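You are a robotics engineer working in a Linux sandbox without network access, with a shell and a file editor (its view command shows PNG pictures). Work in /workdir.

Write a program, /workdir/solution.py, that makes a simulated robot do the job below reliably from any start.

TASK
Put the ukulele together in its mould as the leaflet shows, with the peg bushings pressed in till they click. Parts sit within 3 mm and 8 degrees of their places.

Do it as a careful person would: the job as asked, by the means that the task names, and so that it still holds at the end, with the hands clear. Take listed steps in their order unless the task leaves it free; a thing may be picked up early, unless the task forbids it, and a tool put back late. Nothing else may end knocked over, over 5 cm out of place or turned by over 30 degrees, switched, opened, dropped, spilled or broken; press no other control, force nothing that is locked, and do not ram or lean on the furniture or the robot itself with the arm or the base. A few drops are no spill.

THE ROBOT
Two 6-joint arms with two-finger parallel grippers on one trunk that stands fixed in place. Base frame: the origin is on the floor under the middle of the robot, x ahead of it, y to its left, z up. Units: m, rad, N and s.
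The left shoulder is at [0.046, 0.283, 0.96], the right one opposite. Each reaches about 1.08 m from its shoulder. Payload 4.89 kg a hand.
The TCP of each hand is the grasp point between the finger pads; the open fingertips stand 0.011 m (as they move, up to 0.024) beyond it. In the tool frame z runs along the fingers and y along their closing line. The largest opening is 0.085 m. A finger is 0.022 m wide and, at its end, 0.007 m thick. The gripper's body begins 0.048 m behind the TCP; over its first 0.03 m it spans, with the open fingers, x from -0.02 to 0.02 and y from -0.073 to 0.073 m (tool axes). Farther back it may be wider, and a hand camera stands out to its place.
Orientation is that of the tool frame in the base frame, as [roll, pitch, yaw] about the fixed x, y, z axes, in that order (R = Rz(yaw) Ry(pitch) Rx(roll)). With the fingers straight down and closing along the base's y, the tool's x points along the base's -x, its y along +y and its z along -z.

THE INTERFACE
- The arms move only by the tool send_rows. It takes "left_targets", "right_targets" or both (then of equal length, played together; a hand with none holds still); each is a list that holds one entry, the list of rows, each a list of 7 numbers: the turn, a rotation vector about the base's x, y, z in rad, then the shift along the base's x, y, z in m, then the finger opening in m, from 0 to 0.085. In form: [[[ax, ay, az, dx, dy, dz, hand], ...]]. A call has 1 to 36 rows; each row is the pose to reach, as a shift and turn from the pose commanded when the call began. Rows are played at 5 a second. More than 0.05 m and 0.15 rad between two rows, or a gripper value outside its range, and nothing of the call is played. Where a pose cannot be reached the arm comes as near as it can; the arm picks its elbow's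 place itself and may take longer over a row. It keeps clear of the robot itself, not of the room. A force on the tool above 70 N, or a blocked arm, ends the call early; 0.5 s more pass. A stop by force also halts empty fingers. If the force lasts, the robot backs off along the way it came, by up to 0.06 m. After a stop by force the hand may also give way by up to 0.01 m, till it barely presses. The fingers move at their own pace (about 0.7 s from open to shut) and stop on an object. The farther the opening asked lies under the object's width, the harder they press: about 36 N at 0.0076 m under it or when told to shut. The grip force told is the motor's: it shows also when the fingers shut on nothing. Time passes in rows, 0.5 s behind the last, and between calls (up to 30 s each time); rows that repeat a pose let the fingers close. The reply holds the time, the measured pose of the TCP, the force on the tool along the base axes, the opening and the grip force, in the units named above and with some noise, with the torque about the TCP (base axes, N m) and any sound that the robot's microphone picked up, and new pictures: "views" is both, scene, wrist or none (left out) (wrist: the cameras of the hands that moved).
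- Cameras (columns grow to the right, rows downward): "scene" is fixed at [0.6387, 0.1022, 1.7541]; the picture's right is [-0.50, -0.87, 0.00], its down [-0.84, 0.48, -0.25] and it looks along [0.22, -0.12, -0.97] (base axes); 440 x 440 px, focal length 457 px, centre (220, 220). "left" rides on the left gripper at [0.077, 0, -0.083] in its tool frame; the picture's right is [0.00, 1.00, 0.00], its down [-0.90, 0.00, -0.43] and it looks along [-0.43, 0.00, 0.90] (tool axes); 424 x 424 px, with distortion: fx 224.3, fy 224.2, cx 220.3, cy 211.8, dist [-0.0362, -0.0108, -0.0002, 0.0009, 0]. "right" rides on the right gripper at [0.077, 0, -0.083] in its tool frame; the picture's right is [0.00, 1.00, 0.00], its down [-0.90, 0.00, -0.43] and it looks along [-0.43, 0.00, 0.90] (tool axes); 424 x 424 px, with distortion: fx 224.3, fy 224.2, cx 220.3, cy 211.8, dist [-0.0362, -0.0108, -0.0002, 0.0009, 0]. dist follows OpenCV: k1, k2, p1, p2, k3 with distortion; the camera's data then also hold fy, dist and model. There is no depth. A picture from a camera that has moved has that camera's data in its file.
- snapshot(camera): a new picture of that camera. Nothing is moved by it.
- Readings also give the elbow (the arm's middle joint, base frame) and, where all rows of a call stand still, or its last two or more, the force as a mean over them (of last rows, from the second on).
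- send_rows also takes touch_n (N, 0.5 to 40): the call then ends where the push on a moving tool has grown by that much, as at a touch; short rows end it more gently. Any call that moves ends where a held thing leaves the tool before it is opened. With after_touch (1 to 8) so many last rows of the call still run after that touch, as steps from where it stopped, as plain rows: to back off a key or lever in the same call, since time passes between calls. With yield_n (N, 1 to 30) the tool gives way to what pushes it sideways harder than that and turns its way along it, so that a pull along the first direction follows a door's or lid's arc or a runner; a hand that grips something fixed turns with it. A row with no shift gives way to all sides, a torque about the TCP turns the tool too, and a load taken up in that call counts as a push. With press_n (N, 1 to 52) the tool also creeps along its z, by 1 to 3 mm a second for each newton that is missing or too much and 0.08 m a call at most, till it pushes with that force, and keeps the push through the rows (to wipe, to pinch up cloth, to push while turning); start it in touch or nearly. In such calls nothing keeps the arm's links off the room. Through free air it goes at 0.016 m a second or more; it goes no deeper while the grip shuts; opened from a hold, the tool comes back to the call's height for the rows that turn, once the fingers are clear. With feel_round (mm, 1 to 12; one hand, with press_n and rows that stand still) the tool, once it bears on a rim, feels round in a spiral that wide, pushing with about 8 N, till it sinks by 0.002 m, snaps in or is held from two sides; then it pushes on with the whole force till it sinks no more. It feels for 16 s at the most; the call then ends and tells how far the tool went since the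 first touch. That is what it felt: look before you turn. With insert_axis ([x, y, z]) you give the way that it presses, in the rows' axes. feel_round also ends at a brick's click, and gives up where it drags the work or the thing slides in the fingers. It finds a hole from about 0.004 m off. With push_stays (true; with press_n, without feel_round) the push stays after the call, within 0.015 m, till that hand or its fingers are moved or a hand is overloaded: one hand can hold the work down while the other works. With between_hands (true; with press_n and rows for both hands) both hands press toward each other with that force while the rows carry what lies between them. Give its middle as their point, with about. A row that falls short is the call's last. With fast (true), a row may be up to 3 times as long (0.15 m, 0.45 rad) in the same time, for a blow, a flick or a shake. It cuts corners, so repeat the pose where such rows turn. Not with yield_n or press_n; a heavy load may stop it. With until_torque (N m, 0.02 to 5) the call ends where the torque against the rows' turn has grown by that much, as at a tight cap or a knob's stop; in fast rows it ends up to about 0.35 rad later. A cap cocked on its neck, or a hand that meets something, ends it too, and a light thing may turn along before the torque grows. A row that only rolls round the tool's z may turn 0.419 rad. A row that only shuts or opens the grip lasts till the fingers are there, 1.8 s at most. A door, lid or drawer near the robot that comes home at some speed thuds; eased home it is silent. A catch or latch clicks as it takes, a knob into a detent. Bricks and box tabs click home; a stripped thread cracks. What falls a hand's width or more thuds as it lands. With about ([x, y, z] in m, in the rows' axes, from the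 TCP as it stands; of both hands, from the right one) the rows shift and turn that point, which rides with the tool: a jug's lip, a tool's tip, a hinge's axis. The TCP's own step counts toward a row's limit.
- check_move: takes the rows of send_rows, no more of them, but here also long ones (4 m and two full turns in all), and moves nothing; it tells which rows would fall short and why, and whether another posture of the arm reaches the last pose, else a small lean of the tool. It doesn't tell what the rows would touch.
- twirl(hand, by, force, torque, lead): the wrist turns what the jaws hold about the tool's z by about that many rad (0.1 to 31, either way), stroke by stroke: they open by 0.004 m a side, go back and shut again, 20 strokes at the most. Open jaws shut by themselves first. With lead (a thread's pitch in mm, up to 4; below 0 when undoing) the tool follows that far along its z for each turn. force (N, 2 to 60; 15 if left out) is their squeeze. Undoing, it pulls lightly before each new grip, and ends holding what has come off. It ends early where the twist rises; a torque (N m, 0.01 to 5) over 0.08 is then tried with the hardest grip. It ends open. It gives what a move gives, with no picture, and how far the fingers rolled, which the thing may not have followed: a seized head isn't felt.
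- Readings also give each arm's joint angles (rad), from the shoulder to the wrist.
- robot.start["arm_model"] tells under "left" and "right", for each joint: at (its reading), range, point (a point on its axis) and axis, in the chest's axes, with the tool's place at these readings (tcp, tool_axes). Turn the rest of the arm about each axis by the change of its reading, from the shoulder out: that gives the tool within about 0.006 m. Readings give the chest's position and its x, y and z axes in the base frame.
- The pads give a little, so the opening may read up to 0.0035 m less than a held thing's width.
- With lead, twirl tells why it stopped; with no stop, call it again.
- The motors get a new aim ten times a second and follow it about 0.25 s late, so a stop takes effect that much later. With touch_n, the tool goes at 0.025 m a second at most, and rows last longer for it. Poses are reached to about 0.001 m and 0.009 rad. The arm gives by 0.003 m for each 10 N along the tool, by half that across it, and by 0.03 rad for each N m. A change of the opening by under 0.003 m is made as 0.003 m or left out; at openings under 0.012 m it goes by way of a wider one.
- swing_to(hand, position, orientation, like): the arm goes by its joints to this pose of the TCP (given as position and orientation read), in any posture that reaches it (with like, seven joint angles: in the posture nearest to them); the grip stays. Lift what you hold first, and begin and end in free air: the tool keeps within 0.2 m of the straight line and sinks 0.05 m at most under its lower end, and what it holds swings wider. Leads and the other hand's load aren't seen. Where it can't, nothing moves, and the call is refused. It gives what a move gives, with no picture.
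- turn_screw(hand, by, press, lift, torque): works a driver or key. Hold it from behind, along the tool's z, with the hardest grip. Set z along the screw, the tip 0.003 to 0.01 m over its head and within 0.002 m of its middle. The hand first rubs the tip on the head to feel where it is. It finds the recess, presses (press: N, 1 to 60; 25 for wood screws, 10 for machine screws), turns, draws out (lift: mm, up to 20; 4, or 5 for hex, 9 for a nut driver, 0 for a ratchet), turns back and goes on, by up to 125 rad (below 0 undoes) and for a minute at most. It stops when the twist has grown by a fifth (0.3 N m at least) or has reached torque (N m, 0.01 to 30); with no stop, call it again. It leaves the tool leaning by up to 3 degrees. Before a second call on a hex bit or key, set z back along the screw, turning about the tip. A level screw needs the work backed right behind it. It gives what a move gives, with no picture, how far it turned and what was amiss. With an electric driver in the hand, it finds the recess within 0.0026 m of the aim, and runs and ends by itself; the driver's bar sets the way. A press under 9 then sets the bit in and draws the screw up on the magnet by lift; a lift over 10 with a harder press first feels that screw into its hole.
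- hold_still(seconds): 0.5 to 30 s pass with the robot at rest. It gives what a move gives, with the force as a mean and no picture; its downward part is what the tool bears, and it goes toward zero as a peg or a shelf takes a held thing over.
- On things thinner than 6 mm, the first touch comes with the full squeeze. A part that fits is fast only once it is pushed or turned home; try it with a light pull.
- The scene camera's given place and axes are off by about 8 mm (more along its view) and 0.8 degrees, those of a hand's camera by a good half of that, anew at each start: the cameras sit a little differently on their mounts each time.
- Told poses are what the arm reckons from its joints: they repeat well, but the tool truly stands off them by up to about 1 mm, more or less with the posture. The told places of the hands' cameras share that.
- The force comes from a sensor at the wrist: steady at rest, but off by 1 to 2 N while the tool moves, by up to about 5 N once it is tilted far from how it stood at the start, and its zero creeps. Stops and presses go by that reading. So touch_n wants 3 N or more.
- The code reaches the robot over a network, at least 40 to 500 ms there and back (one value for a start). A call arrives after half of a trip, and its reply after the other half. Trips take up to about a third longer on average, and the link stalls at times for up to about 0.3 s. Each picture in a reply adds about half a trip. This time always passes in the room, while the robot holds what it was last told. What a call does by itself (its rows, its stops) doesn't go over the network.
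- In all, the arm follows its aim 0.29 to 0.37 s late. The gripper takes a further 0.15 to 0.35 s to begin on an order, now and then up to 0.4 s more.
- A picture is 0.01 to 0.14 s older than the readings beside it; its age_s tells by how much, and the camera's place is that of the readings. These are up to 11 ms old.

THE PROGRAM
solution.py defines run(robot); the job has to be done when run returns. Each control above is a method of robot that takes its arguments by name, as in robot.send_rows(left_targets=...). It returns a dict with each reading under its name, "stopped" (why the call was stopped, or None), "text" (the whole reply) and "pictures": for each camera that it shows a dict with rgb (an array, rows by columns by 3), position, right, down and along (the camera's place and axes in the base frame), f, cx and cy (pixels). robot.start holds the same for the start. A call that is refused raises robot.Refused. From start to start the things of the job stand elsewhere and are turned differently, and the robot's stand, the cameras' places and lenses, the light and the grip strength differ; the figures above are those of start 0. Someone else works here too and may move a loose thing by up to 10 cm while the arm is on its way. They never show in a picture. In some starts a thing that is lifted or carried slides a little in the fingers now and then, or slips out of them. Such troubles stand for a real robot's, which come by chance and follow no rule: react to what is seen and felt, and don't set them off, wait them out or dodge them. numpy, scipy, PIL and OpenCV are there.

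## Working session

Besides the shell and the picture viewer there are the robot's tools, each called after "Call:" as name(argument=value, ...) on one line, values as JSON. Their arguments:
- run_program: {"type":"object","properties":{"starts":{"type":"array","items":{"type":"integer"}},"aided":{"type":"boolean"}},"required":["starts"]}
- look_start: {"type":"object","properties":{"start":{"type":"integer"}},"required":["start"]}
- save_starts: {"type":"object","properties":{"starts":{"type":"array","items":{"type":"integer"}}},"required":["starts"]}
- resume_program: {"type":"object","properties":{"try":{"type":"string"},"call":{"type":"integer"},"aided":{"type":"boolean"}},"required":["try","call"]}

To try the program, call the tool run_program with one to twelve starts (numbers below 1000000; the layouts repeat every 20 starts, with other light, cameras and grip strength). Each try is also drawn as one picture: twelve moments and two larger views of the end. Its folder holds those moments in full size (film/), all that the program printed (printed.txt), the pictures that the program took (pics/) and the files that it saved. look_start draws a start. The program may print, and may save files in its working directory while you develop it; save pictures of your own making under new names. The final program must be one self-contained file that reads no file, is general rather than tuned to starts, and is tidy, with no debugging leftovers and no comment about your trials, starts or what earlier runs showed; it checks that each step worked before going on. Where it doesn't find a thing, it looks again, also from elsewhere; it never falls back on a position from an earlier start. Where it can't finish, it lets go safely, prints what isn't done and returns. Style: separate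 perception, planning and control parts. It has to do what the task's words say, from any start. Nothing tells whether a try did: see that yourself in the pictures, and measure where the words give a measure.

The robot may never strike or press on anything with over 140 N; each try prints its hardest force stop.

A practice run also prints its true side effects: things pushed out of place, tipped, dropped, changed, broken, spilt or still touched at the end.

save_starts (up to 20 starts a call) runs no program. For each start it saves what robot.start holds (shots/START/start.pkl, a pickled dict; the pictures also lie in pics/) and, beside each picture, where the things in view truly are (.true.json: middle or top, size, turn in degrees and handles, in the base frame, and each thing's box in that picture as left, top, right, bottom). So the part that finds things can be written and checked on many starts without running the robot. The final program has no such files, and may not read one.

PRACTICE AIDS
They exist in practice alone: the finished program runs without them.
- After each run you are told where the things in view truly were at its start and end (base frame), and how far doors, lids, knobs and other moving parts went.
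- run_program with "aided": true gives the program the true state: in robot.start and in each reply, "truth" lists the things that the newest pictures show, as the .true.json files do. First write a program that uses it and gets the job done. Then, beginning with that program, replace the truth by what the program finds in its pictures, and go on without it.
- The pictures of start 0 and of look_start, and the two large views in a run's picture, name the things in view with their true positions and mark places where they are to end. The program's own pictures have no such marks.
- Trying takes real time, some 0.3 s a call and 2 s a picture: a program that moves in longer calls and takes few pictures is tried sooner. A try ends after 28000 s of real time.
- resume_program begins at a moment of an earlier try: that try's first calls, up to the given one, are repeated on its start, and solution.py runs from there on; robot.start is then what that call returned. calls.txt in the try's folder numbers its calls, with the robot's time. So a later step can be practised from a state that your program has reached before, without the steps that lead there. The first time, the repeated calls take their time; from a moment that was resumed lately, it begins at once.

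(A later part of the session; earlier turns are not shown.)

View /workdir/v/a.png

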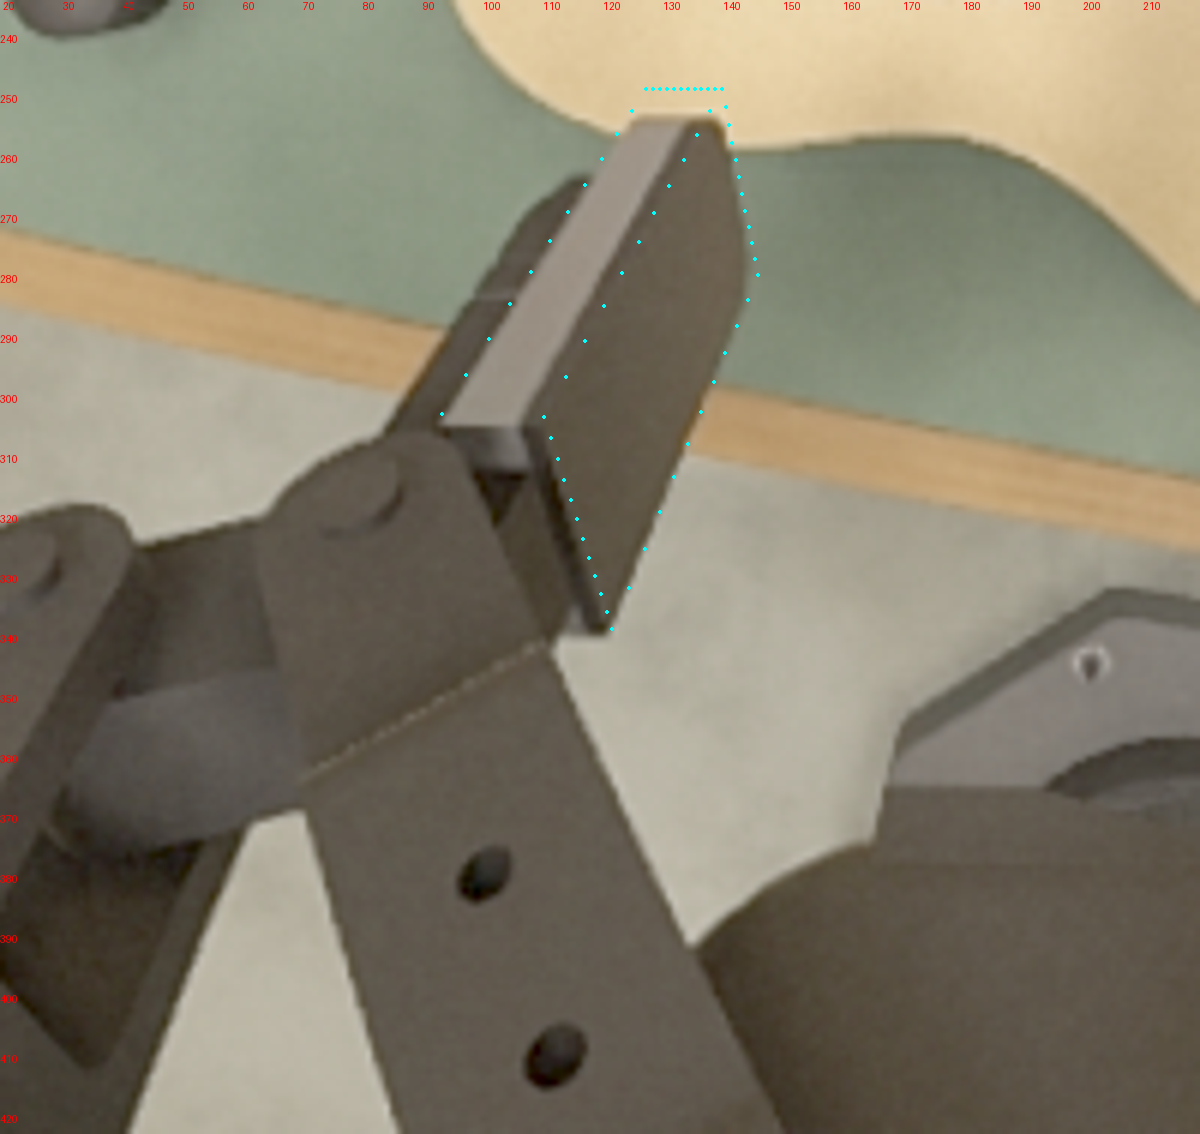

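```bash
cd /workdir && ls -la . dev src runs v | head -150
```

```text
.:
total 44
drwxr-xr-x  8 agent agent 4096 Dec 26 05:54 .
drwxr-xr-x 22 root  root  4096 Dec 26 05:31 ..
drwxr-xr-x  3 agent agent 4096 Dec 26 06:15 dev
drwxr-xr-x  2 agent agent 4096 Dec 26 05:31 pics
drwxr-xr-x  8 agent agent 4096 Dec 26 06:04 runs
drwxr-xr-x 22 agent agent 4096 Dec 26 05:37 shots
-rw-r--r--  1 agent agent 6371 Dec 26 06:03 solution.py
drwxr-xr-x  3 agent agent 4096 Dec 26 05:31 start0
drwxr-xr-x  2 agent agent 4096 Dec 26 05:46 v

dev:
total 47548
drwxr-xr-x 3 agent agent     4096 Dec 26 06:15 .
drwxr-xr-x 8 agent agent     4096 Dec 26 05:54 ..
-rw-r--r-- 1 agent agent     2381 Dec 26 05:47 ba.py
-rw-r--r-- 1 agent agent 16199126 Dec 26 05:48 cal0.pkl
-rw-r--r-- 1 agent agent 16199126 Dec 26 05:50 cal1.pkl
-rw-r--r-- 1 agent agent 16199092 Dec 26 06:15 cal2.pkl
-rw-r--r-- 1 agent agent     1553 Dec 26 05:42 chain.txt
-rw-r--r-- 1 agent agent      695 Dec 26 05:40 e1.py
-rw-r--r-- 1 agent agent     2401 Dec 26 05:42 e2.py
-rw-r--r-- 1 agent agent     2274 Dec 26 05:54 e3.py
-rw-r--r-- 1 agent agent      960 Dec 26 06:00 e4.py
-rw-r--r-- 1 agent agent     1022 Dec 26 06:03 e5.py
-rw-r--r-- 1 agent agent     1066 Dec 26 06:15 f1.py
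-rw-r--r-- 1 agent agent     1205 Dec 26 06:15 g1.pkl
-rw-r--r-- 1 agent agent     5086 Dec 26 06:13 g1.py
-rw-r--r-- 1 agent agent     5154 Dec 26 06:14 g1b.py
-rw-r--r-- 1 agent agent     2878 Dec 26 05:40 kin.py
-rw-r--r-- 1 agent agent     1576 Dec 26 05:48 ov.py
-rw-r--r-- 1 agent agent     1691 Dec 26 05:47 pg.py
-rw-r--r-- 1 agent agent      637 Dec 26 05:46 show.py
drwxr-xr-x 2 agent agent     4096 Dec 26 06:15 src
-rw-r--r-- 1 agent agent     1721 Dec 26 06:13 tk.py
-rw-r--r-- 1 agent agent     3796 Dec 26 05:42 xlib.py

runs:
total 32
drwxr-xr-x 8 agent agent 4096 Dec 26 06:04 .
drwxr-xr-x 8 agent agent 4096 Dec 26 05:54 ..
drwxr-xr-x 3 agent agent 4096 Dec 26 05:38 002_start12
drwxr-xr-x 4 agent agent 4096 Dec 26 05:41 003_start0
drwxr-xr-x 4 agent agent 4096 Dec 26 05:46 004_start0
drwxr-xr-x 4 agent agent 4096 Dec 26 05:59 005_start0
drwxr-xr-x 4 agent agent 4096 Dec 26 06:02 006_start1
drwxr-xr-x 4 agent agent 4096 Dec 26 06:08 007_start1

v:
total 16612
drwxr-xr-x 2 agent agent    4096 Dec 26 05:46 .
drwxr-xr-x 8 agent agent    4096 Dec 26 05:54 ..
-rw-r--r-- 1 agent agent  518696 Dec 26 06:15 a.png
-rw-r--r-- 1 agent agent  531717 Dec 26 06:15 b.png
-rw-r--r-- 1 agent agent  592313 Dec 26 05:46 c.png
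-rw-r--r-- 1 agent agent 2491808 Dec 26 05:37 m0.png
-rw-r--r-- 1 agent agent 2417228 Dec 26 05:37 m12.png
-rw-r--r-- 1 agent agent 2551306 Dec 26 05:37 m16.png
-rw-r--r-- 1 agent agent 2409736 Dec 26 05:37 m4.png
-rw-r--r-- 1 agent agent 2482321 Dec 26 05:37 m8.png
-rw-r--r-- 1 agent agent 1807791 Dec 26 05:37 s0.png
-rw-r--r-- 1 agent agent 1176532 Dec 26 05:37 s0l.pngls: cannot access 'src': No such file or directory
```

```bash
cd /workdir && cat src/a_base.py src/c_edges.py src/e_picture.py
```

```text
cat: src/a_base.py: No such file or directory
cat: src/c_edges.py: No such file or directory
cat: src/e_picture.py: No such file or directory
```

```bash
cd /workdir && cat dev/xlib.py dev/chain.txt dev/tk.py dev/f1.py dev/g1.py
```

```text
import numpy as np, pickle, json, os, time
from scipy.spatial.transform import Rotation as Rot
def rot(axis, a): return Rot.from_rotvec(np.asarray(axis,float)/np.linalg.norm(axis)*a).as_matrix()
def tool(az=0,tilt=0,roll=0):
    return rot([0,0,1],np.radians(az))@rot([0,1,0],-np.radians(tilt))@np.diag([-1.,1,-1])@rot([0,0,1],np.radians(roll))
class X:
    def __init__(s,robot):
        s.r=robot; s.last=robot.start; s.w={h:min(0.085,robot.start[h+'_gripper_width']) for h in('left','right')}; s.log=[]
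        s.st=dict(robot.start)
    def upd(s,rep):
        s.last=rep; s.st.update(rep); return rep
    def pose(s,h):
        return np.array(s.st[h+'_position']), Rot.from_euler('xyz',s.st[h+'_orientation']).as_matrix()
    def go(s,h,p=None,R=None,w=None,step=0.04,hold=1,**kw):
        p0,R0=s.pose(h); p=p0 if p is None else np.array(p,float); R=R0 if R is None else R
        if w is not None: s.w[h]=w
        rv=Rot.from_matrix(R@R0.T).as_rotvec(); d=p-p0
        n=int(max(1,np.ceil(np.linalg.norm(d)/step),np.ceil(np.linalg.norm(rv)/0.13)))
        rows=[[*map(float,rv*k/n),*map(float,d*k/n),float(s.w[h])] for k in range(1,n+1)]
        rows+=[rows[-1]]*hold
        rep=s.upd(s.r.send_rows(**{h+'_targets':[rows]},**kw))
        if rep['stopped']: print('STOP',rep['stopped'])
        return rep
    def snap(s,h,name):
        rep=s.upd(s.r.snapshot(camera=h)); pic=rep['pictures'][h]
        s.log.append(dict(name=name,hand=h,pic=pic,pose=s.pose(h) if h!='scene' else None,truth=rep.get('truth'),w=s.st.get(h+'_gripper_width')))
        return pic
    def save(s,fn='log.pkl'): pickle.dump(s.log,open(fn,'wb'))
    def look(s,h,target,dist,az,tilt,name,roll=0):
        """camera axis through target"""
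        R=tool(az,tilt,roll); cam=np.array(target)-dist*(R@np.array([-0.43,0,0.903]))
        p=cam-R@np.array([0.077,0,-0.083])
        s.go(h,p,R); print(name,np.round(p,3),np.round(s.pose(h)[0]-p,4)); return s.snap(h,name)
    def fly(s,h,p,R,w=None,**kw):
        """goes through the joint range the allowed way round"""
        ch=s.ch[h]; q0=np.array(s.st[h+'_joint angles'])[[0,1,3,4,5,6]]
        p0,R0=s.pose(h); best=None
        for q7 in (-2.5,0,2.5):
            qq=q0.copy(); qq[5]=q7; qq[2]=max(qq[2],0.8); q,e=ch.ik(np.array(p),R,qq)
            if e<1e-3 and (best is None or np.abs(q-q0).sum()<np.abs(best-q0).sum()): best=q
        if best is None: print('NO IK',p); return False
        p1,R1,_,_=ch.fk(best); n=int(max(1,np.ceil(np.linalg.norm(p1-p0)/0.035),np.ceil((np.abs(best-q0)[5]+Rot.from_matrix(R@R0.T).magnitude()*0.3)/0.12),np.ceil(Rot.from_matrix(R@R0.T).magnitude()/0.12)))
        if w is not None: s.w[h]=w
        pa,Ra,_,_=ch.fk(q0); path=[]
        for k in range(1,n+1):
            pk,Rk,_,_=ch.fk(q0+(best-q0)*k/n); f=1-k/n
            path.append((pk+(p0-pa)*f,Rot.from_rotvec(Rot.from_matrix(R0@Ra.T).as_rotvec()*f).as_matrix()@Rk))
        while path:
            part,path=path[:34],path[34:]
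            rows=[[*map(float,Rot.from_matrix(Rk@R0.T).as_rotvec()),*map(float,pk-p0),float(s.w[h])] for pk,Rk in part]
            rep=s.upd(s.r.send_rows(**{h+'_targets':[rows+[rows[-1]]]},**kw)); p0,R0=s.pose(h)
            if rep['stopped']: print('STOP',rep['stopped']); return False
        return True
    def view(s,h,target,dist,az,tilt,roll,name,zmin=0.83):
        R=tool(az,tilt,roll); cam=np.array(target)-dist*(R@np.array([-0.43,0,0.903]))
        p=cam-R@np.array([0.077,0,-0.083])
        low=min((p+R@np.array(c))[2] for c in [(0,.05,.015),(0,-.05,.015),(0,.075,-.05),(0,-.075,-.05),(.1,0,-.07)])
        if low<zmin: print('too low',name,low); return
        if s.ch[h].extension(p,R)>0.812: print('too far',name); return
        if s.fly(h,p,R): print(name,np.round(p,3),np.round(s.pose(h)[0]-p,4)); s.snap(h,name)
class Chain:
    def __init__(s, start, side):
        m=start['arm_model'][side]; k=[0,1,3,4,5,6]
        C=np.array(start['chest axes']).T; c=np.array(start['chest position'])
        s.q0=np.array(m['at'])[k]; s.lim=np.array(m['range'])[k]
        s.P=np.array(m['point'])[k]@C.T+c; s.A=np.array(m['axis'])[k]@C.T
        s.A/=np.linalg.norm(s.A,axis=1)[:,None]
        s.p=C@np.array(m['tcp'])+c; s.R=C@np.array(m['tool_axes']).T
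    def fk(s,q):
        R=np.eye(3); t=np.zeros(3); P=[];A=[]
        for i in range(6):
            P.append(R@s.P[i]+t); A.append(R@s.A[i])
            Ri=rot(s.A[i],q[i]-s.q0[i]); t=R@(s.P[i]-Ri@s.P[i])+t; R=R@Ri
        return R@s.p+t, R@s.R, np.array(P), np.array(A)
    def ik(s,p,R,q=None):
        q=s.q0.copy() if q is None else q.copy()
        for it in range(150):
            pp,RR,P,A=s.fk(q)
            e=np.r_[p-pp,0.3*Rot.from_matrix(R@RR.T).as_rotvec()]
            if np.linalg.norm(e)<1e-5: break
            J=np.vstack([np.cross(A,pp-P).T,0.3*A.T])
            d=J.T@np.linalg.solve(J@J.T+1e-4*np.eye(6),e)
            d*=min(1,0.3/np.abs(d).max()); q=np.clip(q+d,s.lim[:,0],s.lim[:,1])
        return q,np.linalg.norm(e)
    def extension(s,p,R):
        """shoulder-wrist distance needed for the pose"""
        b=s.P[0]; n0=s.A[1]*np.sign(s.A[1][1]); d4=(s.P[4]-b)@n0
        w=p-0.242*R[:,2]-b; r=np.hypot(w[0],w[1]); g=np.arctan2(w[1],w[0])-np.arcsin(d4/r)
        n=np.array([-np.sin(g),np.cos(g),0]); a=np.cross(R[:,2],n); a/=np.linalg.norm(a)
        return np.linalg.norm(w-0.1*a-d4*n)
# dev toolkit
import sys,os,pickle,glob
for f in ('a_base','c_edges','e_picture'): exec(open(f'/workdir/dev/src/{f}.py').read())
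from PIL import Image,ImageDraw
np.set_printoptions(suppress=True,linewidth=200,precision=2)
def told(pic):
    u,_,v=np.linalg.svd(np.array([pic['right'],pic['down'],pic['along']]).T); return Pose(pic['position'],u@v)
def overlay(pic,items,scale=4,pad=15,size=None,gamma=.8):
    """items: (shape, placed in camera frame)"""
    A=[]
    for shape,placed in items:
        e=shape(placed.inv.p); e=e.only(pic.shows(pic.pixels(placed(e.point))))
        if len(e.point)==0: continue
        at,n=pic.normals(e,placed); off,w=pic.find_edges(at,n,e.tint,1.5); A.append((at,(abs(off)<.8)&(w>.2)))
    at=np.concatenate([a for a,_ in A]) if A else np.array([[0,0],[423,423.]]); ok=np.concatenate([a for _,a in A]) if A else np.zeros(2,bool)
    lo=np.maximum(at.min(0)-pad,0).astype(int); hi=np.minimum(at.max(0)+pad,pic.rgb.shape[0]).astype(int)
    if size: scale=size/(hi-lo).max()
    im=Image.fromarray((255*(pic.rgb/255)**gamma).astype(np.uint8)).crop((*lo,*hi)); im=im.resize((int(im.width*scale),int(im.height*scale)),Image.BICUBIC); d=ImageDraw.Draw(im)
    for p,o in zip((at-lo+.5)*scale,ok): d.ellipse([p[0]-1,p[1]-1,p[0]+1,p[1]+1],fill=(0,255,255) if o else (255,0,255))
    return im
def tile(ims,out,W=1320,names=None):
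    x=y=h=0; pos=[]
    for i in ims:
        if x+i.width>W and x>0: x=0;y+=h;h=0
        pos.append((x,y)); x+=i.width; h=max(h,i.height)
    M=Image.new('RGB',(W,y+h))
    for k,(i,p) in enumerate(zip(ims,pos)):
        M.paste(i,p)
        if names: ImageDraw.Draw(M).text((p[0]+2,p[1]+2),str(names[k]),fill=(255,255,0))
    M.save(f'/workdir/v/{out}.png')
from tk import *
ps,ms=pickle.load(open('g1.pkl','rb'))
MOUNT=Pose([.0769,0,-.0834],[[0,-.9026,-.4305],[1,0,0],[0,-.4305,.9026]])
L={e['name']:e for e in pickle.load(open('../runs/004_start0/log.pkl','rb'))}
ims=[]
for n in ('sb2','body2b'):
    e=L[n]; p=Picture(e['pic'],MOUNT.nudged(ms[e['hand']])); w=e['w']; s=6; lo=np.array([20,235]) if n=='sb2' else np.array([215,235])
    im=Image.fromarray((255*(p.rgb/255)**.5).astype(np.uint8)).crop((*lo,lo[0]+200,424)).resize((200*s,189*s),Image.BICUBIC); d=ImageDraw.Draw(im)
    for sg in(-1,1):
        for a,b in [((11,0,11),(11,0,-26.5)),((-11,0,11),(-11,0,-26.5)),((-11,0,11),(11,0,11)),((11,7,11),(11,7,-26.5)),((11,0,11),(11,7,11)),((11,0,-26.5),(-11,0,-26.5))]:
            Q=np.linspace(a,b,12)*MM; Q[:,1]=sg*(Q[:,1]+w/2)
            for u in (p.project(Q)-lo+.5)*s: d.ellipse([u[0]-1.5,u[1]-1.5,u[0]+1.5,u[1]+1.5],fill='cyan')
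    for x in range(0,424,10):
        d.text(((x-lo[0]+.5)*s,0),str(x),fill='red'); d.text((0,(x-lo[1]+.5)*s),str(x),fill='red')
    im.save(f'../v/{"a" if n=="sb2" else "b"}.png')
from tk import *
from pg import grip_mask
from scipy.optimize import least_squares
L=pickle.load(open('../runs/004_start0/log.pkl','rb')); cal=pickle.load(open('cal1.pkl','rb'))
P={}
for e in L:
    p=Picture(e['pic'],Pose(cal[e['name']][1],cal[e['name']][2]),Pose(*e['pose'])); p.clear=grip_mask(); p.hand=e['hand']; p.told=told(e['pic']); P[e['name']]=p
print(np.mean([(p.tool.inv@p.told).p for p in P.values()],0)*1e3, np.round(np.mean([(p.tool.inv@p.told).R for p in P.values()],0),4).tolist())
def spl(knots,n):
    k=np.array(knots,float); t=np.r_[0,np.cumsum(np.linalg.norm(np.diff(k,axis=0),axis=1))]
    return CubicSpline(t,k)(np.linspace(0,t[-1],n))
D=dict(nz=37.,nl=17.,nw=7.,nu1=-223.,nu2=-260.,nv=15.,nL=74.,nW=60.,nc=-240.,
 bz=64.5,blk=23.,n1=42.,n2=179.,nn=7.8,tail=227.,
 hz=49.5,hd=8.6,h1=-223.5,h2=-260.5,hv=15.,kz=53.,w0=22.4,w1=18.3,
 sz=14.5,su=82.,sd=43.,pu=163.5,pd=5.3,pv=7.,
 fz=16.5,f0=18.5,f1=23.6,fd=5.,
 gz=8.5,gp=5.,gpd=5.2,gd=0.5,gdd=3.6,gs=-5.,gsw=3.6,gsl=50.8)
def shapes(d):
    g=type('g',(),d)
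    nest=Shape(*[box(u,v,g.nl,g.nw,g.nz,DARKER,pitch=2) for u in(g.nu1,g.nu2) for v in(-g.nv,g.nv)],box(g.nc,0,g.nL,g.nW,g.nz,LIGHTER,pitch=5,margin=4))
    body=Shape(Outline([(g.blk,-45),(g.blk,45)],g.bz,LIGHTER,closed=False,pitch=4),Outline([(g.tail,35),(g.tail,-35)],g.bz,LIGHTER,closed=False,pitch=4),
       *sum([both_sides([(u-g.nn/2,-w),(u-g.nn/2,-w+4)],g.bz,LIGHTER,pitch=1,margin=.5)+both_sides([(u+g.nn/2,-w+4),(u+g.nn/2,-w)],g.bz,LIGHTER,pitch=1,margin=.5) for u,w in((g.n1,60.5),(g.n2,78.5))],[]))
    neck=Shape(*[ring(u,v,g.hd,g.hz,DARKER) for u in(g.h1,g.h2) for v in(-g.hv,g.hv)],*both_sides([(-140,-(g.w1+(g.w0-g.w1)*50/190)),(0,-g.w0),(0,-8)],g.kz,REDDER,facing='none',pitch=4))
    sb=Shape(ring(g.su,0,g.sd,g.sz,DARKER,count=40),*[ring(g.pu,k*g.pv,g.pd,g.sz,DARKER) for k in(-3,-1,1,3)],*both_sides([(0,-10),(0.3,-22)],g.sz,LIGHTER))
    fb=Shape(Outline([(-114.5,-g.f0),(114.5,-g.f1),(114.5,g.f1),(-114.5,g.f0)],g.fz,REDDER,facing='none',pitch=4),*[ring(u,0,g.fd,g.fz,LIGHTER) for u in(d['d1'],d['d2'],d['d3'],d['d4'])])
    br=Shape(box(0,0,24,70,g.gz,DARKER,facing='none',margin=3),*[ring(g.gp,k*7,g.gpd,g.gz,DARKER) for k in(-3,-1,1,3)],*[ring(g.gd,k*30,g.gdd,g.gz,DARKER) for k in(-1,1)])
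    return dict(nest=nest,body=body,neck=neck,sb=sb,fb=fb,br=br)
D.update(d1=-36.,d2=-7.,d3=31.,d4=81.5)
pose=dict(mould=[.96,-.005,-90],neck=[.885,.0545,-90],sb=[.7575,.3595,-90],fb=[.7012,-.131,-90],br=[.6995,.0487,20])
use=dict(nest='nest0 nest1 nest3 head2 rest2',body='body2b body2c body1 body3 body2 body0 block2 block3 block0',neck='head0 head2 sb2 heel0 heel1 heel2 heel3 nest1 nest3 block0',sb='sb0 sb2 neckside',fb='fret0 fret2 bush0 bush3',br='pegs0 bridge0 heel1')
own=dict(nest='mould',body='mould',neck='neck',sb='sb',fb='fb',br='br')
m0={h:np.mean([np.r_[(p.told.inv@p.camera).p,turn_vector((p.told.inv@p.camera).R)] for p in P.values() if p.hand==h],0) for h in('left','right')}
keys=[k for k in D if k not in('blk',)]; pk=list(pose); names=list(P)
def unpack(v):
    d=dict(D); d.update({k:D[k]+v[i] for i,k in enumerate(keys)}); v=v[len(keys):]
    ps={k:Pose.level([pose[k][0]+v[3*i]*MM,pose[k][1]+v[3*i+1]*MM,.74],pose[k][2]*DEG+v[3*i+2]*5*MM) for i,k in enumerate(pk)}; v=v[3*len(pk):]
    ms={h:m0[h]+v[6*i:6*i+6]*MM for i,h in enumerate(m0)}; v=v[12:]
    return d,ps,ms,{n:P[n].told.nudged(ms[P[n].hand]).nudged(v[6*i:6*i+6]*MM) for i,n in enumerate(names)}
N=len(keys)+3*len(pk)+12+6*len(names); v=np.zeros(N)
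sig=np.r_[np.full(len(keys)+3*len(pk)+12,5.),np.tile([.15]*3+[.5]*3,len(names))]
for span in (4,3,2,1.5,1.5):
    d,ps,ms,cams=unpack(v); S=shapes(d); obs=[]
    for k in S:
        for n in use[k].split():
            pl=cams[n].inv@ps[own[k]]; e=S[k](pl.inv.p); sel=P[n].shows(P[n].pixels(pl(e.point)))
            if not sel.any(): continue
            at,nm=P[n].normals(e.only(sel),pl); off,w=P[n].find_edges(at,nm,e.only(sel).tint,span); obs.append((k,n,pl.inv.p,e,sel,at+nm*off[:,None],nm,w))
    def res(v):
        d,ps,ms,cams=unpack(v); S=shapes(d); out=[]
        for k,n,eye,e,sel,t,nm,w in obs:
            pt=S[k](eye).point
            if len(pt)!=len(sel): pt=e.point
            out.append(np.sum((P[n].pixels((cams[n].inv@ps[own[k]])(pt[sel]))-t)*nm,1))
        return np.concatenate(out)
    w=np.concatenate([o[-1] for o in obs]); r0=res(v); J=np.array([(res(v+np.eye(N)[i]*1e-4)-r0)/1e-4 for i in range(N)]).T; dv=np.zeros(N)
    for it in range(8):
        r=r0+J@dv; t=w/(1+(r/(.3*span))**2)**2/.4**2; H=J.T@(J*t[:,None])+np.diag(sig**-2); dv=-np.linalg.solve(H,J.T@(t*r0)+v/sig**2)
    v+=dv; print(span,np.median(abs(r[w>.5])))
d,ps,ms,cams=unpack(v); sd=np.sqrt(np.diag(np.linalg.inv(H)))
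print(' '.join(f'{k}={d[k]:.2f}({sd[i]:.2f})' for i,k in enumerate(keys)))
print({k:(p.p[:2]*1e3,round(p.yaw/DEG,2)) for k,p in ps.items()}); print({h:m*1e3 for h,m in ms.items()},sd[len(keys)+15:][:12]); print(v[-6*len(names):].reshape(-1,6).std(0))
pickle.dump({n:(e['pic'],cams[n].p,cams[n].R) for n,e in zip(names,L)},open('cal2.pkl','wb')); pickle.dump((ps,ms),open('g1.pkl','wb'))
```

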